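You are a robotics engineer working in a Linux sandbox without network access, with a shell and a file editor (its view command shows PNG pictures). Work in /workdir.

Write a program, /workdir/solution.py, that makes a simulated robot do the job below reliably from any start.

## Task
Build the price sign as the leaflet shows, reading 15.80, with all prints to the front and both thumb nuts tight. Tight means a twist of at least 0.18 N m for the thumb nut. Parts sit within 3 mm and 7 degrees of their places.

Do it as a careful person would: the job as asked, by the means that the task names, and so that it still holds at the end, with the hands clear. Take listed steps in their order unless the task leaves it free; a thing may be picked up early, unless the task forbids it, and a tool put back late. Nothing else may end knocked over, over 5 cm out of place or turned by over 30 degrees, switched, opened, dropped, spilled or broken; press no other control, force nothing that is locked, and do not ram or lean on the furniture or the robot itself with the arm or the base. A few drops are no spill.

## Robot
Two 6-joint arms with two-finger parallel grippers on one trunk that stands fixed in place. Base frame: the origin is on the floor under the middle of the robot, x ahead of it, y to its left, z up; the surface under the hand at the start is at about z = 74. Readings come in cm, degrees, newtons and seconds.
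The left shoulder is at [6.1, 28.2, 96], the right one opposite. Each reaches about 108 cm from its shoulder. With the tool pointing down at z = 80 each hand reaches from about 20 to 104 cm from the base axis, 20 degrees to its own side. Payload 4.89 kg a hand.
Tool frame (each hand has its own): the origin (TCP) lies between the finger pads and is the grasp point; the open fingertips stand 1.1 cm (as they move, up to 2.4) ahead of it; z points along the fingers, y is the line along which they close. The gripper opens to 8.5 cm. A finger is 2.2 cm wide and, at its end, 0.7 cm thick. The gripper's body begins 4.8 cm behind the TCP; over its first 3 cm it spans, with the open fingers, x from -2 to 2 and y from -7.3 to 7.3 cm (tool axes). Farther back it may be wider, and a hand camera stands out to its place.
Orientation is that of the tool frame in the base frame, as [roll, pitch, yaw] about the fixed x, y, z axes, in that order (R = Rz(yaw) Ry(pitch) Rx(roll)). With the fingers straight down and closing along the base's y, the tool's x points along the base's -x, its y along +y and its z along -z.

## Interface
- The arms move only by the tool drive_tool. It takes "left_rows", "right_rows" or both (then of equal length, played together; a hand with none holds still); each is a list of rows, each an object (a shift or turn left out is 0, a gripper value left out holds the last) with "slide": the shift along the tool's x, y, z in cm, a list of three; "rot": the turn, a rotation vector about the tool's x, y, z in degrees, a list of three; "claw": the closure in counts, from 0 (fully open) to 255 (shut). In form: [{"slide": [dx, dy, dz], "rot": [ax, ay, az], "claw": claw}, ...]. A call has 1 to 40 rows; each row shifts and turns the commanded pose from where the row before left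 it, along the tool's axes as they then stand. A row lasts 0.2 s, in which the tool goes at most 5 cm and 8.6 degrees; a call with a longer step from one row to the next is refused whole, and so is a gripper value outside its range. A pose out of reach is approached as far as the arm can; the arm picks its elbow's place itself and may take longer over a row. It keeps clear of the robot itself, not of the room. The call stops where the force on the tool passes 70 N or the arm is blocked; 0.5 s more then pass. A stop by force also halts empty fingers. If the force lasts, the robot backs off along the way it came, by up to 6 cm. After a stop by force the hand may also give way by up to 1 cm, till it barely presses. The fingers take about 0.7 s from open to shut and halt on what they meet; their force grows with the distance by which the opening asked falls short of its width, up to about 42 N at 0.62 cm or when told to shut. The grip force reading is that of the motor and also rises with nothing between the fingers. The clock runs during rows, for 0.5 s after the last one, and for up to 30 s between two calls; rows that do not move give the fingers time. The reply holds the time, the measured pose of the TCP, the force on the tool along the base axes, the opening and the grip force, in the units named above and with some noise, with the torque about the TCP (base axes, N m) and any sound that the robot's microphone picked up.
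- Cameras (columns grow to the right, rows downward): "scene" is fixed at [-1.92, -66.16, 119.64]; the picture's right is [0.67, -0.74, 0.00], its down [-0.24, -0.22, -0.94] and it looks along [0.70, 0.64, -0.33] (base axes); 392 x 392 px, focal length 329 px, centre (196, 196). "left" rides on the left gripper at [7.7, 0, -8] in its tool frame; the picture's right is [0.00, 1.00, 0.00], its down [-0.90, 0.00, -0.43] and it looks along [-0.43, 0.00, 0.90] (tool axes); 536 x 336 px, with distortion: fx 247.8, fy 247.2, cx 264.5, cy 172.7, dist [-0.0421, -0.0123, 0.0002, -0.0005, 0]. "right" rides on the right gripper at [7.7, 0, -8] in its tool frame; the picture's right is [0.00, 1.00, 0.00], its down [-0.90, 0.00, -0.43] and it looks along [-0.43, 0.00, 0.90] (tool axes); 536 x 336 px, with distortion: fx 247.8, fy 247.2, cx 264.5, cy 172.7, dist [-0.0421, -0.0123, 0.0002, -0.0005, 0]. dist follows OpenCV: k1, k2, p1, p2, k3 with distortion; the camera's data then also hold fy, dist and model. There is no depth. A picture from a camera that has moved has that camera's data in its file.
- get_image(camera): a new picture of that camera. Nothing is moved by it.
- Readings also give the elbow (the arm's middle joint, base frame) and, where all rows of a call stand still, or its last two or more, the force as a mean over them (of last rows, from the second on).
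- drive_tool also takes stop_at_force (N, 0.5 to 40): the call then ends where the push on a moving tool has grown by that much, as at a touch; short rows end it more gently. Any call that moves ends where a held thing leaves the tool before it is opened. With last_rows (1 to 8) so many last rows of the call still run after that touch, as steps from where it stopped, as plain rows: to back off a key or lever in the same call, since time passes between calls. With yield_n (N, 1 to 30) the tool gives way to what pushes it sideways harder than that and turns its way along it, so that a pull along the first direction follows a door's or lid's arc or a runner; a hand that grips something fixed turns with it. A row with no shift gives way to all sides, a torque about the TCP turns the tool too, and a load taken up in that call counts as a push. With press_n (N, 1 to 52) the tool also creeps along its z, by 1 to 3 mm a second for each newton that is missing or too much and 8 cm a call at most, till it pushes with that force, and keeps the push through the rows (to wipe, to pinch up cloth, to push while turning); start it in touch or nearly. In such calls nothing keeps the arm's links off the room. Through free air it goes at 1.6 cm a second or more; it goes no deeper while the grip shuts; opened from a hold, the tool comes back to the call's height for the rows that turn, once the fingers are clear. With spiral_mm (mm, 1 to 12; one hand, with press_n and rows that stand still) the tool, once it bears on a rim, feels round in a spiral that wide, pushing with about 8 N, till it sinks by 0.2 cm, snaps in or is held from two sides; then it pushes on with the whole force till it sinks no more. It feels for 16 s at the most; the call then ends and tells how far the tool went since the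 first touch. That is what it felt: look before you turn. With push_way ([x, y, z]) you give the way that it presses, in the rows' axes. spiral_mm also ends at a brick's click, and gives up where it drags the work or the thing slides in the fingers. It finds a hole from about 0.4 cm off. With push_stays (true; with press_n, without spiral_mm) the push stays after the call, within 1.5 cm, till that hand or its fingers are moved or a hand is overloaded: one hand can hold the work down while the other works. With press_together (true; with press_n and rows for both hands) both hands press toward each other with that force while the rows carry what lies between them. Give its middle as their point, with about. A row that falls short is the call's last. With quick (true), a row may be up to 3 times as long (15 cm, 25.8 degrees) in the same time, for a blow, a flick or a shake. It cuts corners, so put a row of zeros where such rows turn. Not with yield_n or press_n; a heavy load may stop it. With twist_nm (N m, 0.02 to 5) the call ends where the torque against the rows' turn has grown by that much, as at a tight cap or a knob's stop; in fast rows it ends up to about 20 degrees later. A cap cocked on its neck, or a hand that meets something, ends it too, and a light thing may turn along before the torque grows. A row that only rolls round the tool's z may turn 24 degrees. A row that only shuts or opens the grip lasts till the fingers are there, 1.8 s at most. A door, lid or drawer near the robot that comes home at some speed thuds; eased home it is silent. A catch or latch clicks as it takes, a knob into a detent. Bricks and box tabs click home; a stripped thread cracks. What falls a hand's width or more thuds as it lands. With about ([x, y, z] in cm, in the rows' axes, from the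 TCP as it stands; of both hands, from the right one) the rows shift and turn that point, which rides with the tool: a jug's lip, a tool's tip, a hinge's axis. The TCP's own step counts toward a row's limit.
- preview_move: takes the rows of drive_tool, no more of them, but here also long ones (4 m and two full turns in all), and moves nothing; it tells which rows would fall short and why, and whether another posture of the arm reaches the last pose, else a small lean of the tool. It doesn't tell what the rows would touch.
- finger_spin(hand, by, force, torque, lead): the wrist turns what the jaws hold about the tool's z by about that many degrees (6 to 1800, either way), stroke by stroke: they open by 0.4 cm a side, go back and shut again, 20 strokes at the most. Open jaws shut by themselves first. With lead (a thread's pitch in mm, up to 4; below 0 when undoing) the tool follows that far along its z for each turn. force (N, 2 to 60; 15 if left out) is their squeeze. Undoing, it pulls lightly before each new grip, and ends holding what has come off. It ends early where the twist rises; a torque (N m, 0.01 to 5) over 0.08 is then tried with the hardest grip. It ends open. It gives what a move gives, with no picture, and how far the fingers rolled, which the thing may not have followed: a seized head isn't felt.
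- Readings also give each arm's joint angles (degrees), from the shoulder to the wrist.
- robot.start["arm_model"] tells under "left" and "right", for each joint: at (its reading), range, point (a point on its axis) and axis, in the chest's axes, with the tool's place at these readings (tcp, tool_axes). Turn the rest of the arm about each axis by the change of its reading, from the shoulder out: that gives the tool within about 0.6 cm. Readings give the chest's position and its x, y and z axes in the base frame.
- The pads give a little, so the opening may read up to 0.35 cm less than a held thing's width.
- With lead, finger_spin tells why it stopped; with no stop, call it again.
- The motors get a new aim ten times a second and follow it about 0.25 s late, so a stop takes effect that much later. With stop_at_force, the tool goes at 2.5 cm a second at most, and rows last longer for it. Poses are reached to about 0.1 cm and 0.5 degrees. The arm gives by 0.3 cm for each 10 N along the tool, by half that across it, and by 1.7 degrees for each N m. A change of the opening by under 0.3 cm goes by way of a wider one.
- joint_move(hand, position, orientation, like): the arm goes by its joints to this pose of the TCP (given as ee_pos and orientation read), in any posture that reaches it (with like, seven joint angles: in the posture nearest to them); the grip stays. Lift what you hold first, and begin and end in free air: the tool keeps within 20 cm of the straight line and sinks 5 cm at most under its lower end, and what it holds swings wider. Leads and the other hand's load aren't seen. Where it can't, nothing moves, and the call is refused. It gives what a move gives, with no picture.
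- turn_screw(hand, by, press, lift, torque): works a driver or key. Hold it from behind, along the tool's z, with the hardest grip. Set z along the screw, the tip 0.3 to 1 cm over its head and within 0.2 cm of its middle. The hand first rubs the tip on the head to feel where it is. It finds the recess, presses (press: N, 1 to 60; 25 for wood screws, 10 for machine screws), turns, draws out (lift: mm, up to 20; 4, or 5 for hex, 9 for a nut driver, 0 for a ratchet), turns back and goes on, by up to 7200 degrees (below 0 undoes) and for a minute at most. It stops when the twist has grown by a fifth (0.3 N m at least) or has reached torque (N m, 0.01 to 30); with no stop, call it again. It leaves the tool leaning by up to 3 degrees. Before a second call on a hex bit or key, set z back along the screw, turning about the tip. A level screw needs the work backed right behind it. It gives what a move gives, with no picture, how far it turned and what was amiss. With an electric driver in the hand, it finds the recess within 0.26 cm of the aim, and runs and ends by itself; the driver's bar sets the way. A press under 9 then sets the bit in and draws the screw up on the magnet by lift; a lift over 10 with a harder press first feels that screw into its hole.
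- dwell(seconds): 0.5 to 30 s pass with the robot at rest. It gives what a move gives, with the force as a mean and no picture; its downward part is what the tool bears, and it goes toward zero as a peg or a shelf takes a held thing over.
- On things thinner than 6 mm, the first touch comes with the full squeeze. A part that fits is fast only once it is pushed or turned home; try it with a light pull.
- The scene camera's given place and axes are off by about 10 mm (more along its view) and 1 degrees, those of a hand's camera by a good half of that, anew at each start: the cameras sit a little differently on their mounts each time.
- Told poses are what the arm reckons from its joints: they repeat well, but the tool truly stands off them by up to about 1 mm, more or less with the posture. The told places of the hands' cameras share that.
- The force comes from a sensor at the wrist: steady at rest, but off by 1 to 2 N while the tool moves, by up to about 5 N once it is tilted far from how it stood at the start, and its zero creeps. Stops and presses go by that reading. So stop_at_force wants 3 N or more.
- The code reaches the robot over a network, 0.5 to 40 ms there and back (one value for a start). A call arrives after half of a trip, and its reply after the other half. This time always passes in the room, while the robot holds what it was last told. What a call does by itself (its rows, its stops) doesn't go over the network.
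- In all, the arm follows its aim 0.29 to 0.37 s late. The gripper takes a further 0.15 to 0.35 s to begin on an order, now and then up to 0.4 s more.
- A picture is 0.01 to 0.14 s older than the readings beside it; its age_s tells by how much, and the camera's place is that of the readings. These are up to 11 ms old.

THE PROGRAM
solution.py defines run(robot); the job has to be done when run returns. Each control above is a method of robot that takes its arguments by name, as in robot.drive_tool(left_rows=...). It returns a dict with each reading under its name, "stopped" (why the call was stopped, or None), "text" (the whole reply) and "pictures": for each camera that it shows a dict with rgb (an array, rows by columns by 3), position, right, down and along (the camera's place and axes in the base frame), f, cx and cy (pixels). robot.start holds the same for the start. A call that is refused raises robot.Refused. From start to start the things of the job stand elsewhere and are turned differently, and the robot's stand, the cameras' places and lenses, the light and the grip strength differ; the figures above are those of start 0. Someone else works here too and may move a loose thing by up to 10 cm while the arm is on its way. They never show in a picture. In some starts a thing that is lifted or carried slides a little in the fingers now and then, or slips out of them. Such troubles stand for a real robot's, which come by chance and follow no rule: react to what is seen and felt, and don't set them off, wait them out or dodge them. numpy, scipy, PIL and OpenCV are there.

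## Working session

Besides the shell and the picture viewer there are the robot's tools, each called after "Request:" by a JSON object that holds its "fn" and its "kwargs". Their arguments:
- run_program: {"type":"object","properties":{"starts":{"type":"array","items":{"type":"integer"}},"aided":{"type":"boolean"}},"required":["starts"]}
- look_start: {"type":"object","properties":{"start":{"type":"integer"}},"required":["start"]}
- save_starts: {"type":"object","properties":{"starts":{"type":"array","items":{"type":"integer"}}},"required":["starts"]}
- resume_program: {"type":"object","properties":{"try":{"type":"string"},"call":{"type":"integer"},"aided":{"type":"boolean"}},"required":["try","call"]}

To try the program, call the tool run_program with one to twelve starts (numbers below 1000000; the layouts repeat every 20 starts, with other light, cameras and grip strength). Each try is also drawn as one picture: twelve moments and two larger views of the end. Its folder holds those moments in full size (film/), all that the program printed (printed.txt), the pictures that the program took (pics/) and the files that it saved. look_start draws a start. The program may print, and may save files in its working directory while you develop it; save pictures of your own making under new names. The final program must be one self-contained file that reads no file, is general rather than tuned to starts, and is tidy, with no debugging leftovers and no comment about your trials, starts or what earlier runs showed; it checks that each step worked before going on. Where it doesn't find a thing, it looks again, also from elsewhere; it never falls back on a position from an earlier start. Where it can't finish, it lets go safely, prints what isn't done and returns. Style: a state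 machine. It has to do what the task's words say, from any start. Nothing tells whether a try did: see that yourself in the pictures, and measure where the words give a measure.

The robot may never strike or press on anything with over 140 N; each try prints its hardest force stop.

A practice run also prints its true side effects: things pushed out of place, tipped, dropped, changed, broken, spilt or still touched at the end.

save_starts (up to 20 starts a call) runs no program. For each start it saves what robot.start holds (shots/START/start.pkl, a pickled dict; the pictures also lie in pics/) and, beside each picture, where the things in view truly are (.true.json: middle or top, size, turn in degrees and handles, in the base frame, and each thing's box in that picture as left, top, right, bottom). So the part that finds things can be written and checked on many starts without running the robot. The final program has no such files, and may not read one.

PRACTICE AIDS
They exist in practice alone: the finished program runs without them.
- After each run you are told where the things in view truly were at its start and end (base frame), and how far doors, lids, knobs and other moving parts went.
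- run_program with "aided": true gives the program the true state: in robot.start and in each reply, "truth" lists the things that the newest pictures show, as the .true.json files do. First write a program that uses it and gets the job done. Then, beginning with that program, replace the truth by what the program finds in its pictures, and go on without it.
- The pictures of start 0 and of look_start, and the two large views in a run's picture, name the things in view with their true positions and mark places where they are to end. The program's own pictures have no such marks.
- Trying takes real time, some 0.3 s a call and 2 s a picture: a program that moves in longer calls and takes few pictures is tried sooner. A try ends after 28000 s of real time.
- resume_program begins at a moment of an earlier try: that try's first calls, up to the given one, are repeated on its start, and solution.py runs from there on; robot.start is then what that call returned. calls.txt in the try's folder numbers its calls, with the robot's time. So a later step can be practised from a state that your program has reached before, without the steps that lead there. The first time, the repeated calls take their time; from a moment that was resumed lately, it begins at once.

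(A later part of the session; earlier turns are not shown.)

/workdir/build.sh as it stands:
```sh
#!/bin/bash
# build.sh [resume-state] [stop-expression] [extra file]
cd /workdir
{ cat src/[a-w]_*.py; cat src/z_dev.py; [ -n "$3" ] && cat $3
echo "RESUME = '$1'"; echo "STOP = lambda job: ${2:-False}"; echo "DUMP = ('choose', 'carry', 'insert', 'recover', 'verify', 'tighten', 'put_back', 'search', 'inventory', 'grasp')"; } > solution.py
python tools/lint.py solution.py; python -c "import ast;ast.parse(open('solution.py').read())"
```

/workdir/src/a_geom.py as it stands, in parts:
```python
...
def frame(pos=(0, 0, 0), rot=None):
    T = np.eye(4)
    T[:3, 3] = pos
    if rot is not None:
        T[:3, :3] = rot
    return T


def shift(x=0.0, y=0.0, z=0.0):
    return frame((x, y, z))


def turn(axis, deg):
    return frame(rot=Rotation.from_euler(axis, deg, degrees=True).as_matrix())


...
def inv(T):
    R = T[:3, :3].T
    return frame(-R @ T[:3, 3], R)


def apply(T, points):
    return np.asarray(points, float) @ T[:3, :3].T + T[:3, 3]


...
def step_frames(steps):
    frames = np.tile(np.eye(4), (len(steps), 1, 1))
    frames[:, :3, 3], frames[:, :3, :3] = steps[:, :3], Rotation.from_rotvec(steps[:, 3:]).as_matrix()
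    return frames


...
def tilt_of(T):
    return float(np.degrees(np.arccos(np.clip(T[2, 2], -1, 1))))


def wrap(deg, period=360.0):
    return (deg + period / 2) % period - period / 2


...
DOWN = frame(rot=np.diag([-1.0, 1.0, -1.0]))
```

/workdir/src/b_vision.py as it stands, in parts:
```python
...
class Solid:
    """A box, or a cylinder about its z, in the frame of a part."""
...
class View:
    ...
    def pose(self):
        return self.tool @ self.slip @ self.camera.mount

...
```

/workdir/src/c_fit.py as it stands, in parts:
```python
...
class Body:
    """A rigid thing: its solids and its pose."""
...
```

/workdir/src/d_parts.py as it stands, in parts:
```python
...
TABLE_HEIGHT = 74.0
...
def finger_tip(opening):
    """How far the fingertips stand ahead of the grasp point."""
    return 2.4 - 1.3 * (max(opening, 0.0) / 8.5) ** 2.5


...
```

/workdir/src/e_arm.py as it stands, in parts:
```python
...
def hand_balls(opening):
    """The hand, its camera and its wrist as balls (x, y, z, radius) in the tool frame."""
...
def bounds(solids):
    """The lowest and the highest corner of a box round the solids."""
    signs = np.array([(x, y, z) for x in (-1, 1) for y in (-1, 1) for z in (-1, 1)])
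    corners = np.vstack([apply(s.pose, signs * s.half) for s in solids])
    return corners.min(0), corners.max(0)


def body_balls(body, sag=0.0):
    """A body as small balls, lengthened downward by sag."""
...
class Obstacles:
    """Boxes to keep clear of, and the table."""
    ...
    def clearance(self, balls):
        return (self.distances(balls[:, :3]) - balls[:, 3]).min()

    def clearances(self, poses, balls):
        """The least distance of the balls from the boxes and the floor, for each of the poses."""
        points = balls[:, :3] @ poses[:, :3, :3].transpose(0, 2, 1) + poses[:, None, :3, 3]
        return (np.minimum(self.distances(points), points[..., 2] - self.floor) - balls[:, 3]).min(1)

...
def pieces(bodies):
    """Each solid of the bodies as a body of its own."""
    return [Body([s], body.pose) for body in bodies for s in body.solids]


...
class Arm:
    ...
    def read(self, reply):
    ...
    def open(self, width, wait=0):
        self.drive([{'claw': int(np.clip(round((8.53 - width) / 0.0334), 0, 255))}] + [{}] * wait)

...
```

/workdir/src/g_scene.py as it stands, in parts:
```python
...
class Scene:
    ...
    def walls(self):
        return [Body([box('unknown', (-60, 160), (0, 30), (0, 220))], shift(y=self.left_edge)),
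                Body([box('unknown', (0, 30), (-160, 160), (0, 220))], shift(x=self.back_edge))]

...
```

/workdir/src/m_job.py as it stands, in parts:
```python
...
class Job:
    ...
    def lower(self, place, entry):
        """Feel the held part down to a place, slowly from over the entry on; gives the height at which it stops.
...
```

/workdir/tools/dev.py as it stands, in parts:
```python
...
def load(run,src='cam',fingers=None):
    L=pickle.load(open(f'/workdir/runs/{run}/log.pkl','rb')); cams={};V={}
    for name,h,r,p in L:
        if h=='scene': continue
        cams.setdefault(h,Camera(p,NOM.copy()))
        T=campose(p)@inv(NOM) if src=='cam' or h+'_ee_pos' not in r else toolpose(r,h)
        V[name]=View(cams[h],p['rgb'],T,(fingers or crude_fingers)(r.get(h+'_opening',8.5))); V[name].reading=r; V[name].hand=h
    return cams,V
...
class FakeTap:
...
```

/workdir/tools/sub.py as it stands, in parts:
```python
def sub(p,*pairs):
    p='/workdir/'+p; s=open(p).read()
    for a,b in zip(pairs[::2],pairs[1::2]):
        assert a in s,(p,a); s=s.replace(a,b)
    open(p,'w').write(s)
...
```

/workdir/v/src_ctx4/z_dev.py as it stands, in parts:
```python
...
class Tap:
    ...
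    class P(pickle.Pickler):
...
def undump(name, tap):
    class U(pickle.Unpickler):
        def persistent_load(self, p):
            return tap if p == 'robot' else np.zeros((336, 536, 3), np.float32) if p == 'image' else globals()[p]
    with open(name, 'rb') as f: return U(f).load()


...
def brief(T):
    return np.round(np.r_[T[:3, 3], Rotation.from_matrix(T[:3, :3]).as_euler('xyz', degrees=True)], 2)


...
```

```bash
cd /workdir; cat src/b_vision.py src/c_fit.py
```

```text
# ---------------------------------------------------------------- shapes and pictures

COLOURS = {
    'table': (150, 143, 130), 'orange': (205, 100, 25), 'black': (52, 54, 58),
    'yellow': (175, 165, 30), 'red': (170, 30, 30), 'white': (195, 195, 195),
    'wood': (145, 115, 72), 'teal': (25, 70, 70), 'steel': (165, 172, 184), 'mirror': (200, 187, 168),
    'brass': (125, 100, 35), 'paper': (280, 280, 292), 'hole': (20, 14, 10), 'unknown': (0, 0, 0),
}
MATERIALS = list(COLOURS)
PALETTE = np.array([COLOURS[m] for m in MATERIALS], float)
TABLE, STEEL, MIRROR, UNKNOWN = (MATERIALS.index(m) for m in ('table', 'steel', 'mirror', 'unknown'))


class Solid:
    """A box, or a cylinder about its z, in the frame of a part."""

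    def __init__(self, material, pose, half, is_round=False):
        self.material, self.pose = MATERIALS.index(material), pose
        self.half, self.is_round = np.asarray(half, float), is_round

    def moved(self, T):
        return Solid(MATERIALS[self.material], T @ self.pose, self.half, self.is_round)


def box(material, xs, ys, zs, pose=np.eye(4)):
    ends = np.sort(np.array([xs, ys, zs], float), axis=1)
    return Solid(material, pose @ frame(ends.mean(1)), (ends[:, 1] - ends[:, 0]) / 2)


def rod(material, x, y, radius, zs):
    return Solid(material, shift(x, y, np.mean(zs)), (radius, radius, abs(zs[1] - zs[0]) / 2), True)


def both(size, middle=0.0):
    return middle - size / 2, middle + size / 2


def outline(solid, eye, spacing):
    """Points along the edges of a solid, and their directions, in the solid's own frame."""
    h, points, ways = solid.half, [], []

    def along(length):
        n = max(1, int(2 * length / spacing))
        return ((np.arange(n) + 0.5) / n * 2 - 1) * length

    if solid.is_round:
        n = max(12, int(2 * np.pi * h[0] / spacing))
        a = np.arange(n) * 2 * np.pi / n
        for z in (-h[2], h[2]):
            points.append(np.c_[h[0] * np.cos(a), h[0] * np.sin(a), np.full(n, z)])
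            ways.append(np.c_[-np.sin(a), np.cos(a), np.zeros(n)])
        reach = np.hypot(eye[0], eye[1])
        if reach > h[0] and h[2] > 0.1:
            for side in (-1, 1):
                b = np.arctan2(eye[1], eye[0]) + side * np.arccos(h[0] / reach)
                z = along(h[2])
                points.append(np.c_[np.tile([h[0] * np.cos(b), h[0] * np.sin(b)], (len(z), 1)), z])
                ways.append(np.tile([0.0, 0.0, 1.0], (len(z), 1)))
    else:
        for k in range(3):
            i, j = (k + 1) % 3, (k + 2) % 3
            t = along(h[k])
            for si in (-1, 1):
                for sj in (-1, 1):
                    if h[k] > 0.08 and (si * eye[i] > h[i] or sj * eye[j] > h[j]):
                        p = np.empty((len(t), 3))
                        p[:, k], p[:, i], p[:, j] = t, si * h[i], sj * h[j]
                        points.append(p)
                        ways.append(np.tile(np.eye(3)[k], (len(t), 1)))
    if not points:
        return np.empty((0, 3)), np.empty((0, 3))
    return np.vstack(points), np.vstack(ways)


def cast(eye, rays, placed):
    """For each ray the depth, material and face normal of the first of the (pose, solid) pairs met."""
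    depth = np.full(len(rays), np.inf)
    material = np.full(len(rays), TABLE)
    normal = np.tile([0.0, 0.0, 1.0], (len(rays), 1))
    lengths = (rays ** 2).sum(1)
    for pose, solid in placed:
        T, h = pose @ solid.pose, solid.half
        to = T[:3, 3] - eye
        near = np.flatnonzero(to @ to - (rays @ to) ** 2 / lengths <= h @ h)
        if not len(near):
            continue
        o, d = -to @ T[:3, :3], rays[near] @ T[:3, :3]
        d[np.abs(d) < 1e-9] = 1e-9
        enter, leave = (-np.sign(d) * h - o) / d, (np.sign(d) * h - o) / d
        if solid.is_round:
            a, b = (d[:, :2] ** 2).sum(1), d[:, :2] @ o[:2]
            disc = b * b - a * (o[:2] @ o[:2] - h[0] ** 2)
            root = np.sqrt(np.maximum(disc, 0))
            enter[:, 0] = enter[:, 1] = np.where(disc > 0, (-b - root) / a, np.inf)
            leave[:, 0] = leave[:, 1] = (-b + root) / a
        t, axis = enter.max(1), enter.argmax(1)
        hit = (t < leave.min(1)) & (t > 0) & (t < depth[near])
        axis, rows = axis[hit], near[hit]
        depth[rows], material[rows] = t[hit], solid.material
        normal[rows] = -np.sign(d[hit, axis])[:, None] * T[:3, :3].T[axis]
    return depth, material, normal


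class Camera:
    """The lens of a hand camera, and its mount as far as it is known."""

    def __init__(self, picture, mount):
        self.focal = np.array([picture['f'], picture.get('fy', picture['f'])], float)
        self.centre = np.array([picture['cx'], picture['cy']], float) - 0.5
        self.dist = np.array(picture.get('dist', np.zeros(5)), float)
        self.size = np.array(picture['rgb'].shape[1::-1])
        self.mount = mount
        self.gain, self.balanced = np.ones(3, np.float32), False

    def balance(self, views, gain):
        """Scale the colours of these views and of all later ones."""
        self.gain, self.balanced = np.float32(gain), True
        for view in views:
            view.rgb *= self.gain

    def bend(self, p):
        k1, k2, p1, p2, k3 = self.dist
        x, y = p[..., 0], p[..., 1]
        r2 = np.minimum(x * x + y * y, 2.5)
        gain = 1 + r2 * (k1 + r2 * (k2 + r2 * k3))
        return np.stack([x * gain + 2 * p1 * x * y + p2 * (r2 + 2 * x * x),
                         y * gain + p1 * (r2 + 2 * y * y) + 2 * p2 * x * y], -1)

    def pixels(self, points):
        z = np.maximum(points[..., 2:], 1e-3)
        return np.clip(self.bend(points[..., :2] / z), -50, 50) * self.focal + self.centre

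    def rays(self, pixels):
        seen = (np.asarray(pixels, float) - self.centre) / self.focal
        p = seen.copy()
        for _ in range(8):
            p += seen - self.bend(p)
        return np.concatenate([p, np.ones_like(p[..., :1])], -1)

    def inside(self, pixels, margin=0.0):
        return ((pixels >= margin) & (pixels <= self.size - 1 - margin)).all(-1)


class View:
    """One picture, the pose of the tool that took it, and the solids (tool frame) that hide part of it."""

    def __init__(self, camera, rgb, tool, masks):
        self.camera, self.tool, self.masks = camera, tool, masks
        self.rgb = np.asarray(rgb, np.float32) * camera.gain
        self.slip = np.eye(4)

    @property
    def pose(self):
        return self.tool @ self.slip @ self.camera.mount

    @cached_property
    def gradient(self):
        smooth = cv2.GaussianBlur(self.rgb, (0, 0), 0.9)
        return np.concatenate([np.gradient(smooth, axis=1), np.gradient(smooth, axis=0)], -1)

    def pixels(self, points):
        return self.camera.pixels(apply(inv(self.pose), points))

    def rays(self, pixels):
        return self.camera.rays(pixels) @ self.pose[:3, :3].T

    def on_level(self, pixels, z):
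        eye, rays = self.pose[:3, 3], self.rays(pixels)
        return eye + rays * ((z - eye[2]) / np.minimum(rays[..., 2:], -1e-3))

    def sample(self, pixels, image=None):
        image = self.rgb if image is None else image
        flat = np.asarray(pixels, np.float32).reshape(-1, 2)
        grid = np.zeros((len(flat) // 1024 + 1, 1024, 2), np.float32)
        grid.reshape(-1, 2)[:len(flat)] = flat
        out = cv2.remap(image, grid, None, cv2.INTER_LINEAR, borderMode=cv2.BORDER_REPLICATE)
        return out.reshape((-1,) + image.shape[2:])[:len(flat)].reshape(np.shape(pixels)[:-1] + image.shape[2:])


# ---------------------------------------------------------------- fitting shapes to edges

class Body:
    """A rigid thing: its solids and its pose."""

    def __init__(self, solids, pose):
        self.solids, self.pose = solids, pose


class Edges:
    """The edges that a body should show in a view, and where the picture has them."""

    def __init__(self, view, body, others, spacing=4.0, clear=2.2):
        self.view, self.body = view, body
        pose, eye = body.pose, view.pose[:3, 3]
        points, ways, owner = [np.empty((0, 3))], [np.empty((0, 3))], [np.empty(0, int)]
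        for k, solid in enumerate(body.solids):
            if solid.material != UNKNOWN:
                local = apply(inv(pose @ solid.pose), eye)
                p, w = outline(solid, local, spacing * np.linalg.norm(local) / view.camera.focal[0])
                points.append(apply(solid.pose, p))
                ways.append(w @ solid.pose[:3, :3].T)
                owner.append(np.full(len(p), k))
        self.points, self.ways, self.owner = np.vstack(points), np.vstack(ways), np.concatenate(owner)
        self.contrast = np.zeros((len(self.points), 3))
        self.sides = np.zeros((len(self.points), 2), int)
        at, across = self.project()
        depth = apply(inv(view.pose) @ pose, self.points)[:, 2]
        keep = view.camera.inside(at, 4) & (depth > 2)
        self.select(keep)
        at, across, depth = at[keep], across[keep], depth[keep]
        placed = [(b.pose, s) for b in [body] + list(others) for s in b.solids]
        placed += [(view.tool @ view.slip, s) for s in view.masks]
        probes = at[:, None] + across[:, None] * np.array([-clear, -0.1, 0.1, clear])[:, None]
        far, material, normal = cast(eye, view.rays(probes.reshape(-1, 2)), placed)
        far, material, normal = far.reshape(-1, 4), material.reshape(-1, 4), normal.reshape(-1, 4, 3)
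        material[(material == MIRROR) & (normal[..., 2] > 0.7)] = STEEL
        self.sides = material[:, 1:3]
        self.contrast = edge_contrast(material[:, 1], normal[:, 1], material[:, 2], normal[:, 2])
        crease = material[:, 1] == material[:, 2]
        plain = [(material[:, i] == material[:, j]) & (((normal[:, i] * normal[:, j]).sum(1) > 0.9) | ~crease)
                 for i, j in ((0, 1), (2, 3))]
        visible = np.abs(far[:, 1:3].min(1) - depth) < 0.1
        self.select(plain[0] & plain[1] & visible & (material != UNKNOWN).all(1) & self.contrast.any(1))
        self.found = np.zeros((len(self.points), 2))
        self.across = np.zeros((len(self.points), 2))
        self.strength = np.zeros(len(self.points))

    def select(self, keep):
        for name in ('points', 'ways', 'owner', 'contrast', 'sides'):
            setattr(self, name, getattr(self, name)[keep])

    def project(self):
        T = inv(self.view.pose) @ self.body.pose
        at = self.view.camera.pixels(apply(T, self.points))
        way = self.view.camera.pixels(apply(T, self.points + 0.01 * self.ways)) - at
        way /= np.linalg.norm(way, axis=1, keepdims=True) + 1e-12
        return at, np.c_[-way[:, 1], way[:, 0]]

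    def search(self, reach):
        """Look across each edge, reach pixels either way, for the step in colour."""
        if not len(self.points):
            return
        at, self.across = self.project()
        way = np.c_[self.across[:, 1], -self.across[:, 0]]
        t = np.arange(-reach - 1.5, reach + 1.6, 0.5)
        line = at[:, None] + t[:, None] * self.across[:, None]
        rgb = sum(self.view.sample(line + s * way[:, None]) for s in (-1.2, 0.0, 1.2)) / 3
        level = np.einsum('ntc,nc->nt', rgb, self.contrast)
        slope = level[:, 4:] + level[:, 3:-1] - level[:, 1:-3] - level[:, :-4]
        t = t[2:-2]
        peaks = (slope[:, 1:-1] >= slope[:, :-2]) & (slope[:, 1:-1] > slope[:, 2:])
        score = np.where(peaks, slope[:, 1:-1], 0) / (1 + (t[1:-1] / reach) ** 2)
        k, n = score.argmax(1) + 1, np.arange(len(at))
        a, b, c = slope[n, k - 1], slope[n, k], slope[n, k + 1]
        offset = t[k] + 0.25 * np.clip((a - c) / np.minimum(a - 2 * b + c, -1e-6), -1, 1)
        self.found = at + offset[:, None] * self.across
        self.strength = np.where(score.max(1) > 0, np.clip((b - 6) / 24, 0, 1), 0)

    def misses(self):
        T = inv(self.view.pose) @ self.body.pose
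        return ((self.view.camera.pixels(apply(T, self.points)) - self.found) * self.across).sum(1)

    def slopes(self, G):
        """How the misses change as the edges take a step in the frame G (given in the camera's frame)."""
        X = apply(inv(self.view.pose) @ self.body.pose, self.points)
        camera = self.view.camera
        g = np.stack([((camera.pixels(X + 1e-3 * e) - camera.pixels(X)) * self.across).sum(1) * 1e3
                      for e in np.eye(3)], 1) @ G[:3, :3]
        return np.c_[g, np.cross(apply(inv(G), X), g)]


def edge_contrast(first, first_normal, second, second_normal):
    """The unit colour direction that rises from the first face to the second (zero: no useful edge)."""
    def colour(material, normal):
        return PALETTE[material] * np.where(normal[:, 2:] > 0.7, 1.0, 0.65)

    a, b = colour(first, first_normal), colour(second, second_normal)
    step = b - a
    ground = PALETTE[TABLE] / np.linalg.norm(PALETTE[TABLE])
    hue = step - (step @ ground)[:, None] * ground
    shadow_proof = np.isin([first, second], (TABLE, MIRROR)).any(0) & (np.linalg.norm(hue, axis=1) > 22)
    step = np.where(shadow_proof[:, None], hue, step)
    size = np.linalg.norm(step, axis=1, keepdims=True)
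    return np.where(size > 22, step / np.maximum(size, 1e-6), 0.0)


class Fit:
    """Least squares on edges. free maps each body to the spread allowed about its present pose;
    mount and slip do the same for the cameras' mounts and for the told pose of each view.
    Known bodies stay where they are, and the others only hide things."""

    def __init__(self, views, free, others=(), known=(), mount=None, slip=None, reaches=(6, 3, 2), spacing=4.0):
        self.unknowns = [(body, 'pose', s) for body, s in free.items()]
        if mount is not None:
            self.unknowns += [(c, 'mount', mount) for c in {id(v.camera): v.camera for v in views}.values()]
        if slip is not None:
            self.unknowns += [(v, 'slip', slip) for v in views]
        self.priors = [getattr(thing, name) for thing, name, _ in self.unknowns]
        self.edges, bodies = [], [*free, *known]
        for reach in reaches:
            self.edges = [Edges(v, b, [o for o in [*bodies, *others] if o is not b], spacing)
                          for v in views for b in bodies]
            for e in self.edges:
                e.search(reach)
            for scale in (0.6, 0.35, 0.25):
                self.improve(max(0.35, reach * scale))

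    def improve(self, scale):
        n = 6 * len(self.unknowns)
        H, g = np.zeros((n, n)), np.zeros(n)
        for k, (thing, name, allowed) in enumerate(self.unknowns):
            rows = np.arange(6 * k, 6 * k + 6)
            H[rows, rows] = 1 / allowed ** 2
            g[rows] = frame_step(inv(self.priors[k]) @ getattr(thing, name)) / allowed ** 2
        for e in self.edges:
            if not len(e.points):
                continue
            miss, J = e.misses(), np.zeros((len(e.points), n))
            for k, (thing, _, _) in enumerate(self.unknowns):
                if thing is e.body:
                    J[:, 6 * k:6 * k + 6] = e.slopes(inv(e.view.pose) @ e.body.pose)
                elif thing is e.view.camera:
                    J[:, 6 * k:6 * k + 6] = -e.slopes(np.eye(4))
                elif thing is e.view:
                    J[:, 6 * k:6 * k + 6] = -e.slopes(inv(e.view.camera.mount))
            weight = e.strength / (1 + (miss / scale) ** 2) ** 2 / 0.6 ** 2
            H += J.T @ (J * weight[:, None])
            g += J.T @ (miss * weight)
        step = -np.linalg.solve(H, g)
        for k, (thing, name, _) in enumerate(self.unknowns):
            setattr(thing, name, getattr(thing, name) @ step_frame(step[6 * k:6 * k + 6]))

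    def tally(self, body, view=None):
        """How many of the body's edges the pictures confirm and how many they should, for its x and its y.
        Mere folds count less than changes of colour."""
        seen, expected = np.zeros(2), np.full(2, 1.0)
        for e in self.edges:
            if e.body is body and view in (None, e.view) and len(e.points):
                weight = e.slopes(inv(e.view.pose) @ body.pose)[:, :2] ** 2
                weight /= (weight.sum(1, keepdims=True) + 1e-6) * np.where(e.sides[:, :1] == e.sides[:, 1:], 4, 1)
                seen += weight[(np.abs(e.misses()) < 1.3) & (e.strength > 0.15)].sum(0)
                expected += weight.sum(0)
        return seen, expected

    def share(self, body):
        seen, expected = self.tally(body)
        return float(seen.sum() / expected.sum())

    def support(self, body, view=None):
        """The share of confirmed edges in the worse of the body's x and y, as far as these show any."""
        seen, expected = self.tally(body, view)
        return float((seen / expected)[expected >= min(5.0, expected.max())].min())


def snap(body, views, others, steps):
    """Give the body that one of the small steps (six-vectors) after which the views show most of its edges."""
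    votes = -1e-3 * np.abs(steps).sum(1)
    for view in views:
        e = Edges(view, body, others, 5.0)
        if len(e.points):
            at, across = e.project()
            T = inv(view.pose) @ body.pose
            moves = [view.camera.pixels(apply(T @ step_frame(1e-3 * unit), e.points)) - at for unit in np.eye(6)]
            spots = np.round(at + np.tensordot(steps, np.array(moves) * 1e3, 1)).astype(int)
            spots = np.clip(spots, 0, view.camera.size - 1)
            wanted = (across[:, :, None] * e.contrast[:, None, :]).reshape(-1, 6).astype(np.float32)
            rise = np.einsum('snk,nk->sn', view.gradient[spots[..., 1], spots[..., 0]], wanted)
            votes += np.clip((rise - 1.5) / 7, 0, 1).sum(1)
    body.pose = body.pose @ step_frame(steps[votes.argmax()])


def step_grid(*reaches_and_counts):
    """All steps on a grid, given as (reach, count) for each of the six freedoms."""
    ticks = [np.linspace(-reach, reach, count) for reach, count in reaches_and_counts]
    return np.stack(np.meshgrid(*ticks), -1).reshape(-1, 6) * spread(1, 1, 1, 1, 1, 1)
```

```bash
cd /workdir; cat tools/sub.py; echo ---; cat tools/t38.py; echo ---; cat tools/t33.py; echo ---; cat tools/samples.py; echo ---; cat tools/summ.py; ls /tmp/s_*.pkl | wc -l
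```

```text
def sub(p,*pairs):
    p='/workdir/'+p; s=open(p).read()
    for a,b in zip(pairs[::2],pairs[1::2]):
        assert a in s,(p,a); s=s.replace(a,b)
    open(p,'w').write(s)
def cut(p,a,b,new):
    p='/workdir/'+p; s=open(p).read(); i=s.index(a); j=len(s) if b is None else s.index(b,i)
    open(p,'w').write(s[:i]+new+s[j:])
---
__name__='x'; exec(open('/workdir/tools/t33.py').read())
out=[]
for name,job,wide,close,t in each():
    part=job.part; part.pose,m=Silhouette(part,close,job.scene).trace(np.array(t['centre']))
    if part.kind in PRINTED: orient(part,close)
    t0=time.time(); P=pinches(part,job.scene.things+job.scene.walls()); dt=time.time()-t0
    dump(job,job.robot,f'/tmp/s_{name}.pkl')
    print(name,part.name,'tilt',round(tilt_of(part.pose)),len(P),'best %.2f w %.1f'%(P[0].merit,P[0].width) if P else '',[(round(tilt_of(R)),sum(p.height_at(R)>(.15 if tilt_of(R)<1 else -.4) for p in P)) for R in rests(part)],'%.1fs'%dt,flush=True)
---
exec(open('/workdir/tools/samples.py').read())
OLD=['table','orange','black','yellow','red','white','wood','teal','steel','mirror','paper','hole','unknown']
def renew(t):
    t.solids=tile_solids(t.name) if t.kind=='tile' else SHAPES[t.kind]()
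def wire(v,part,im,col):
    e=Edges(v,part,[],2.0,0.5)
    if len(e.points):
        for p in e.project()[0]: cv2.circle(im,tuple(np.round(((p+.5)*4-.5)*8).astype(int)),8,col,-1,cv2.LINE_AA,3)
def crop(v,part,t,n=150):
    im=cv2.resize(np.clip(v.rgb,0,255).astype(np.uint8)[...,::-1],None,fx=4,fy=4); wire(v,part,im,(255,255,0))
    c=v.pixels(np.array(t['centre']))*4; d=np.linalg.norm(v.pose[:3,3]-t['centre']); r=4*max(28,int(248*max(t['size'])*0.62/d))
    return cv2.resize(cv2.getRectSubPix(im,(2*r,2*r),tuple(map(float,c))),(n,n),interpolation=cv2.INTER_AREA)
def cen(part): lo,hi=bounds(part.solids); return apply(part.pose,(lo+hi)/2)
def each():
    fitted={}
    for name,job,wide,close,t,prev in samples():
        if name in('101_219','102_168'): continue
        for x in job.scene.things+[job.part]: renew(x)
        for v in wide+close: v.masks=finger_solids(v.opening)
        extra=fitted.setdefault(name[:3],[])
        job.scene.things+=extra
        yield name,job,wide,close,t
        extra.append(job.part)
if __name__=='__main__':
  ims=[]
  for name,job,wide,close,t in each():
    part=job.part; t0=time.time()
    S=Silhouette(part,close,job.scene); t1=time.time()
    NOTES=None if len(sys.argv)>1 else NOTES
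    part.pose,share=S.trace(np.array(t['centre'])+[.7,-.7,.5]); s,tot=S.weigh(part.pose[None]); q=s[0]/tot[0]; ok=orient(part,close) if part.kind in('tile','star','board') else ''
    print(name,part.name,'err',np.round(cen(part)-t['centre'],2),'tilt',round(tilt_of(part.pose)),t['tilt'],'yaw',round(yaw_of(part.pose)),t['yaw'],'share %.2f q %.2f'%(share,q),ok,'t %.1f %.1f'%(t1-t0,time.time()-t1),flush=True)
    im=np.hstack([crop(v,part,t,125) for v in close[:2]]); cv2.putText(im,name+' '+part.name,(2,12),0,.42,(255,255,255)); ims.append(im)
  cv2.imwrite('/workdir/pics/a.png',tile_imgs(ims,6))
---
exec(open('/workdir/tools/dev.py').read())
NOTES=open('/dev/null','w')
def samples():
    for run in sorted(glob.glob('/workdir/runs/024_*')):
        run=os.path.basename(run); job0,V=fullviews(run); S=json.load(open(f'/workdir/runs/{run}/samples.json')); prev=[]
        for first,mid,last,t in S:
            job=undump(f'/workdir/runs/{run}/state_drop_{last}.pkl',FakeTap())
            wide=[v for v in V if first<v.call<=mid]; close=[v for v in V if mid<v.call<=last]
            ts=[u for v in close for u in truths(v,job.part.name) if np.linalg.norm(np.array(u['centre'])-t['centre'])<1.5]
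            t=ts[-1] if ts else t
            for x in [job.part]: x.solids=tile_solids(x.name) if x.kind=='tile' else SHAPES[x.kind]()
            for v in V:
                if v.label.startswith('read') and job.part.kind in('tile','star','board'):
                    o=Thing(job.part.kind,job.part.home[0].pose@job.part.home[1],job.part.home[0]); o.label(job.part.name)
                    if np.linalg.norm(v.pixels(apply(o.carrier.pose,(0,0,4)))-[268,138])<60: job.part.print=print_on(v,o)
            job.scene.things=[x for x in job.scene.things if x.kind!='lump']
            yield f'{run[-3:]}_{last}',job,wide,close,t,list(prev)
            prev.append((job.part,t))
---
import sys,re,glob,numpy as np,collections
D=collections.defaultdict(list)
for f in [g for a in sys.argv[1:] for g in sorted(glob.glob(f'/workdir/runs/{a}*/notes.txt'))]:
    lab=''
    for l in open(f):
        if l.startswith('['):
            w=l.split(); lab=w[3] if len(w)>3 else ''; lab='tile' if lab in('1','5','.','8','0','unit') else lab; continue
        w=l.split()
        if not w: continue
        num=lambda s:[float(x) for x in re.findall(r'-?\d+\.?\d*',s)]
        try:
            if w[0]=='found' and w[1] in('left','right'): D['found',lab].append([float(w[2])]+num(l.split('err')[1])[:4])
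            if w[0]=='above' and 'err' in l: D['above',lab].append(num(l.split(')')[1].split('err')[0])+num(l.split('err')[1])[:4])
            if w[0]=='base' and 'err' in l: D['base',lab].append([float(w[1])]+num(l.split('err')[1])[:4])
            if w[0]=='verify': D['verify',lab].append(num(l.split('err')[0])[:7])
            if w[0]=='lifted': D['lifted',lab].append(num(l))
            if w[0]=='stopped' : D['stopped',lab].append(num(l.split('[')[-1]))
        except Exception as e: print(f,l,e)
np.set_printoptions(precision=2,suppress=True,linewidth=200)
for k in sorted(D):
    n=max(len(x) for x in D[k]); A=np.array([x for x in D[k] if len(x)==n])
    print(k,len(A),'min',A.min(0),'med',np.median(A,0),'max',A.max(0))
37
```

```bash
cd /workdir; cat > src/k_pinch.py <<'EOF'


# ---------------------------------------------------------------- taking up a part as it lies
# A part is righted in steps, from one rest on the table to the next. A rest is given as a turn from upright;
# from the slanting ones the part tips on by itself.

RESTS = {'tile': (('y', 90), ('x', 90)), 'post': (('x', 90), ('y', 90)), 'nut': (('x', 58), ('x', 90), ('x', 180)),
         'bar': (('x', 42), ('x', 90)), 'rail': (('x', 45), ('x', 90), ('x', 135))}
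PINCH_DEPTHS = np.r_[-6, -4.5, -3, -2, -1.5, np.arange(-1, 0.8, 0.07), 0.9, 1.2, 1.6]
PINCH_GAP = 0.9
MOST_LEAN = 63


def finger_balls(opening):
    """The hand as balls, with the very corners of its fingers."""
    tip, y = finger_tip(opening), opening / 2
    corners = [(x, y + out, tip, 0) for x in (-1.1, 0, 1.1) for out in (0, 0.7)]
    corners += [(x, y + 1.35, tip - 0.85, 0) for x in (-0.7, 0.7)]
    return np.vstack([hand_balls(opening), corners, np.multiply(corners, (1, -1, 1, 1))])


def lowest_point(solids, pose):
    """The height of the lowest point of a part."""
    heights = []
    for s in solids:
        T = pose @ s.pose
        across = np.hypot(*T[2, :2]) * s.half[0] if s.is_round else np.abs(T[2, :2]) @ s.half[:2]
        heights.append(T[2, 3] - across - abs(T[2, 2]) * s.half[2])
    return min(heights)


def lean_of(tool):
    return tilt_of(tool @ DOWN)


def pinch_boxes(part):
    """The boxes across which a part can be pinched, each with the axis along which the fingers close."""
    body = part.solids[0]
    if part.kind == 'nut':
        up = inv(part.pose)[:3, 2]
        first = np.degrees(np.arctan2(up[1], up[0])) + 90
        return [(Solid('black', body.pose @ turn('z', first + more), (1.28, 0.2, 0.46)), 0)
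                for more in (range(0, 180, 30) if abs(up[2]) > 0.95 else (0,))]
    boxes = [(body, k) for k in range(3) if body.half[k] < 3.7 and (k < 2 or part.kind not in ('star', 'post'))]
    if part.kind == 'star':
        boxes += [(Solid('red', shift(z=5.2) @ turn('y', angle), (3.43, 0.19, 0.95)), 0) for angle in (-15, 15)]
        boxes += [(Solid('red', shift(z=5.2), (2.4, 0.19, 3.0)), 1)]
    return boxes


def rests(part, solid):
    """The poses on the table that are no farther from upright than the part is now."""
    turns = [frame(rot=part.pose[:3, :3])]
    if part.kind in RESTS:
        turns = [turn(axis, sign * angle) @ frame(rot=solid.pose[:3, :3].T) for axis, angle in RESTS[part.kind]
                 for sign in (-1, 1) if angle < max(90, tilt_of(part.pose)) + 20] + [np.eye(4)]
    return [shift(z=TABLE_HEIGHT - lowest_point(part.solids, T)) @ T for T in turns]


class Pinch:
    """A way to take a part as it lies: the tool's pose in the part's frame, the width between the fingers, and
    the rest to which it can be brought. It is let go short of that by drop, where the hand can't go lower."""

    def __init__(self, hold, width, rest, drop, merit):
        self.hold, self.width, self.rest, self.drop, self.merit = hold, width, rest, drop, merit
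        self.opening = min(width + PINCH_GAP, 8.5)


def approaches(part, solid, k):
    """Poses of the tool that close along the box's axis k, with the fingertips at a spot of its side."""
    T = part.pose @ solid.pose
    across = T[:3, k]
    if abs(across[2]) > 0.75:
        return
    down = (across * across[2] - (0, 0, 1)) / np.hypot(*across[:2])
    level = frame(rot=np.column_stack([np.cross(across, down), across, down]))
    long, short = sorted({0, 1, 2} - {k}, key=lambda n: -solid.half[n])
    span = max(0.0, solid.half[long] - 1.1)
    ledge = max(0.0, solid.half[short] - 2.0) * np.sign(T[2, short]) * T[:3, short]
    spots = [offset * T[:3, long] for offset in np.linspace(-span, span, 1 + 2 * min(4, int(span + 0.5)))]
    if part.kind == 'nut':
        spots = [offset * level[:3, 0] for offset in (-0.9, -0.45, 0, 0.45, 0.9)]
    for spot, flip, pitch in product(spots, (0, 180), range(-60, 61, 15)):
        yield frame(T[:3, 3] + ledge + spot) @ level @ turn('z', flip) @ turn('y', pitch) @ \
            shift(z=-finger_tip(2 * solid.half[k]))


def pinches(part, others):
    """The ways in which the fingers can get round the part between the other things, best first."""
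    near = [b for b in pieces(others) if Obstacles([b], 0).clearance(body_balls(part)) < 22]
    things, with_part = Obstacles(near, TABLE_HEIGHT), Obstacles(near + pieces([part]), TABLE_HEIGHT)
    table, centre, found = Obstacles([], TABLE_HEIGHT), np.mean(bounds(part.solids), 0), []
    for solid, k in pinch_boxes(part):
        width, goals = 2 * solid.half[k], rests(part, solid)
        ticks = [np.arange(0.05 - h, h, 0.1) if n != k else [0] for n, h in enumerate(solid.half)]
        side = apply(solid.pose, np.stack(np.meshgrid(*ticks), -1).reshape(-1, 3))
        shut, wide = finger_balls(width), finger_balls(min(width + PINCH_GAP, 8.5))
        for tool in approaches(part, solid, k):
            tools = tool @ step_frames(np.outer(PINCH_DEPTHS, np.eye(6)[2]))
            rooms = np.minimum.accumulate(with_part.clearances(tools, wide))
            free = np.cumprod((rooms > 0.08) & (things.clearances(tools, shut) > 0.04)).sum()
            holds = inv(part.pose) @ tools[:free]
            for rest in goals if free and lean_of(tool) < MOST_LEAN else ():
                drops = np.maximum(0.12 - table.clearances(rest @ holds, np.vstack([shut, wide])), 0)
                slanting = abs(wrap(tilt_of(rest), 90)) > 10 or part.kind not in RESTS
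                usable = np.flatnonzero(drops <= (2.5 if slanting else 0.3 * (tilt_of(rest) > 1)))
                if lean_of(rest @ holds[0]) > MOST_LEAN or not len(usable):
                    continue
                n = usable[-1]
                x, _, z = apply(inv(holds[n]), side).T
                touching = side[(np.abs(x) < 1.1) & (np.abs(z - finger_tip(width) + 1.85) < 1.85)]
                if len(touching) > 15:
                    firmness = min(len(touching), 80) / 80 - 0.04 * np.linalg.norm(touching.mean(0) - centre)
                    strain = 0.004 * (lean_of(tool) + lean_of(rest @ holds[n])) + 0.2 * drops[n] + 0.03 * width
                    merit = firmness + min(rooms[n], 0.3) - strain - tilt_of(rest) / 45
                    found.append(Pinch(holds[n], width, rest, drops[n], merit))
    return sorted(found, key=lambda pinch: -pinch.merit)
EOF
cat > tools/t39.py <<'EOF'
__name__='x'; exec(open('/workdir/tools/dev.py').read())
NOTES=open('/dev/null','w')
for f in sorted(glob.glob('/tmp/s_*.pkl')):
    if len(sys.argv)>1 and not any(a in f for a in sys.argv[1:]): continue
    job=undump(f,FakeTap()); part=job.part
    t0=time.time(); P=pinches(part,job.scene.things+job.scene.walls()); dt=time.time()-t0
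    import collections
    print(f[7:-4],part.name,'tilt',round(tilt_of(part.pose)),'z %.1f'%(lowest_point(part.solids,part.pose)-74),dict(collections.Counter(round(tilt_of(p.rest)) for p in P)),
          'best %.2f w %.1f rest %d drop %.1f lean %d>%d'%(P[0].merit,P[0].width,tilt_of(P[0].rest),P[0].drop,lean_of(part.pose@P[0].hold),lean_of(P[0].rest@P[0].hold)) if P else '','%.1fs'%dt,flush=True)
EOF
./build.sh; python tools/t39.py
```

```text
unused local crease in __init__
unused local camera in slopes
unused local bodies in __init__
unused local T in snap
unused local signs in bounds
unused local spin in between
unused local elbow in balls
unused local misfit in read_tile
unused local names in __init__
unused local tip in finger_balls
unused local y in finger_balls
unused local body in pinch_boxes
unused local first in pinch_boxes
unused local fit in calibrate
unused local name in choose
unused local fit in approach
100_119 board tilt 90 z 1.7 {90: 83} best -1.08 w 7.2 rest 89 drop 0.0 lean 0>0 3.3s
100_145 . tilt 86 z 2.6 {0: 15, 90: 54} best 0.72 w 1.6 rest 0 drop 0.0 lean 30>55 1.9s
100_170 bar tilt 1 z 1.7 {0: 64, 42: 118} best 1.02 w 1.8 rest 0 drop 0.0 lean 0>0 2.9s
100_194 post tilt 90 z 0.0 {0: 42, 90: 117} best 0.68 w 2.0 rest 0 drop 0.0 lean 45>44 2.7s
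100_220 star tilt 106 z 0.1 {106: 23} best -1.43 w 6.9 rest 105 drop 0.2 lean 7>7 0.7s
100_244 nut tilt 88 z -0.1 {}  1.9s
100_67 8 tilt 2 z 2.0 {0: 85, 90: 27} best 1.14 w 0.8 rest 0 drop 0.0 lean 1>1 2.2s
100_92 1 tilt 8 z 1.9 {0: 145, 90: 74} best 1.10 w 0.8 rest 0 drop 0.0 lean 1>8 2.8s
101_119 board tilt 1 z 1.6 {1: 148} best 1.08 w 0.4 rest 0 drop 0.0 lean 0>0 2.2s
101_144 post tilt 90 z 0.0 {0: 42, 90: 123} best 0.68 w 2.0 rest 0 drop 0.0 lean 45>44 1.9s
101_170 star tilt 103 z 0.0 {103: 19} best -1.37 w 6.9 rest 103 drop 0.1 lean 6>6 0.7s
101_194 rail tilt 3 z 4.3 {0: 49, 45: 88} best 1.08 w 2.4 rest 0 drop 0.0 lean 3>0 3.2s
101_66 bar tilt 1 z 1.4 {0: 91, 42: 164} best 1.07 w 1.8 rest 0 drop 0.0 lean 1>0 2.2s
101_93 unit tilt 90 z -0.0 {0: 7, 90: 26} best 0.47 w 4.2 rest 0 drop 0.0 lean 29>60 2.2s
102_118 8 tilt 1 z 0.8 {0: 114, 90: 39} best 1.15 w 0.8 rest 0 drop 0.0 lean 0>0 1.1s
102_143 post tilt 90 z 0.0 {0: 30, 90: 121} best 0.68 w 2.0 rest 0 drop 0.0 lean 44>44 3.1s
102_194 star tilt 90 z 0.0 {90: 4} best -1.24 w 6.9 rest 90 drop 0.1 lean 0>0 0.7s
102_221 nut tilt 180 z 0.0 {90: 3, 180: 142} best -1.99 w 2.6 rest 89 drop 0.2 lean 44>44 4.9s
102_248 unit tilt 89 z -0.0 {90: 24} best -1.10 w 7.0 rest 89 drop 0.2 lean 30>5 1.8s
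102_68 . tilt 90 z 2.8 {0: 19, 90: 96} best 0.80 w 0.8 rest 0 drop 0.0 lean 30>60 1.0s
102_92 rail tilt 90 z 0.0 {45: 124, 90: 137} best -0.12 w 1.1 rest 45 drop 0.0 lean 0>45 2.7s
103_67 bar tilt 0 z 0.0 {0: 138, 42: 242} best 1.16 w 1.8 rest 0 drop 0.0 lean 0>0 2.4s
103_91 post tilt 0 z 0.0 {0: 268, 90: 144} best 1.08 w 2.0 rest 0 drop 0.0 lean 14>15 3.4s
104_116 1 tilt 90 z -0.0 {0: 12, 90: 68} best 0.47 w 3.4 rest 0 drop 0.0 lean 29>59 2.2s
104_142 board tilt 90 z 0.0 {90: 72} best -1.21 w 7.2 rest 90 drop 0.0 lean 0>0 1.5s
104_168 star tilt 44 z -0.1 {44: 28} best -0.05 w 6.9 rest 43 drop 0.0 lean 10>10 2.0s
104_66 nut tilt 90 z -0.0 {}  0.3s
104_91 8 tilt 0 z 0.0 {0: 125, 90: 48} best 1.09 w 0.8 rest 0 drop 0.0 lean 0>0 1.6s
105_67 post tilt 0 z 0.0 {0: 243, 90: 119} best 1.08 w 2.0 rest 0 drop 0.0 lean 15>15 3.5s
108_116 8 tilt 180 z -0.0 {90: 29} best -1.16 w 0.8 rest 89 drop 0.0 lean 44>44 1.4s
108_141 . tilt 2 z 1.5 {0: 167, 90: 90} best 1.14 w 0.8 rest 0 drop 0.0 lean 1>1 1.7s
108_67 nut tilt 88 z -0.2 {}  0.3s
108_91 post tilt 1 z 0.0 {0: 239, 90: 121} best 1.08 w 2.0 rest 0 drop 0.0 lean 15>14 3.1s
111_119 1 tilt 1 z 0.9 {0: 135, 90: 56} best 1.15 w 0.8 rest 0 drop 0.0 lean 0>0 1.6s
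111_146 nut tilt 100 z 3.1 {}  0.8s
111_67 unit tilt 90 z -0.0 {90: 14} best -0.92 w 7.0 rest 89 drop 0.1 lean 0>0 1.5s
111_94 8 tilt 5 z 1.7 {0: 147, 90: 67} best 1.13 w 0.8 rest 0 drop 0.0 lean 4>1 1.5s
```

```bash
cd /workdir; python - <<'EOF'
exec(open('/workdir/tools/sub.py').read())
sub('src/k_pinch.py',
"""    things, with_part = Obstacles(near, TABLE_HEIGHT), Obstacles(near + pieces([part]), TABLE_HEIGHT)
    table, centre, found = Obstacles([], TABLE_HEIGHT), np.mean(bounds(part.solids), 0), []
    for solid, k in pinch_boxes(part):
""","""    things, table = Obstacles(near, TABLE_HEIGHT), Obstacles([], TABLE_HEIGHT)
    centre, found = np.mean(bounds(part.solids), 0), []
    for solid, k in pinch_boxes(part):
        with_part = Obstacles(near + pieces([Body([solid], part.pose) if part.kind == 'nut' else part]), TABLE_HEIGHT)
""")
EOF
./build.sh >/dev/null; python tools/t39.py 100_244 102_221 104_66 108_67 111_146; python - <<'EOF'
import pickle,numpy as np
s=pickle.load(open('/workdir/shots/0/start.pkl','rb'))
print(s['arm_model']['right'])
EOF
```

```text
100_244 nut tilt 88 z -0.1 {}  1.6s
102_221 nut tilt 180 z 0.0 {90: 10, 180: 232} best -1.99 w 2.6 rest 89 drop 0.2 lean 44>44 5.6s
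104_66 nut tilt 90 z -0.0 {}  0.3s
108_67 nut tilt 88 z -0.2 {0: 7, 58: 56, 90: 58} best 0.18 w 2.6 rest 0 drop 0.0 lean 45>42 0.3s
111_146 nut tilt 100 z 3.1 {}  0.8s
{'at': [17.17, 9.3, 0.0, 94.39, 103.57, 89.98, 17.11], 'range': [[-170.0, 170.0], [-95.0, 112.0], [0.0, 0.0], [2.0, 164.0], [-66.0, 273.0], [-170.0, 170.0], [-175.0, 175.0]], 'point': [[6.0, -42.0, 0.0], [1.93, -28.81, 0.0], [1.93, -28.81, 0.0], [12.36, -39.3, 41.94], [48.75, -28.06, 32.66], [45.0, -15.93, 32.66], [54.53, -12.98, 22.64]], 'axis': [[0.0, 0.0, 1.0], [-0.2952, 0.9554, 0.0], [0.0, 0.0, 0.0], [-0.2952, 0.9554, 0.0], [0.2952, -0.9554, 0.0], [-0.9554, -0.2952, 0.0022], [-0.0022, -0.0004, -1.0]], 'slides': [False, False, False, False, False, False, False], 'tcp': [54.5, -12.99, 8.43], 'tool_axes': [[-1.0, -0.001, 0.0022], [-0.001, 1.0, -0.0004], [-0.0022, -0.0004, -1.0]]}
```

```bash
cd /workdir; cat > /tmp/d.py <<'EOF'
__name__='x'; exec(open('/workdir/tools/dev.py').read())
NOTES=open('/dev/null','w')
for n in ('100_244','104_66','111_146','108_67'):
    job=undump(f'/tmp/s_{n}.pkl',FakeTap()); part=job.part
    print(n,brief(part.pose),[(t.name,round(Obstacles(pieces([t]),0).clearance(body_balls(part)),1)) for t in job.scene.things if Obstacles(pieces([t]),0).clearance(body_balls(part))<4], brief(inv(job.base.pose)@part.pose))
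EOF
python /tmp/d.py
```

```text
100_244 [ 71.63   9.4   75.19  88.16 -19.35 -88.37] [('base', np.float64(-0.6)), ('1', np.float64(-0.5)), ('board', np.float64(3.1)), ('bar', np.float64(2.1))] [-11.19   1.32   1.09  88.27 -19.31  -0.66]
104_66 [ 41.2    2.88  75.27 -90.    -0.   -90.48] [('base', np.float64(-0.9))] [ 13.69   0.54   1.24 -89.87   0.03 159.5 ]
111_146 [ 71.49 -15.84  78.6  100.17  -0.13  -7.83] [('base', np.float64(-1.0))] [ 12.78   0.08   4.52 100.23  -0.22  80.51]
108_67 [ 85.07 -44.92  75.1   86.68 -42.95 -64.86] [] [ 44.34  20.79   1.13  86.84 -42.97  26.51]
```

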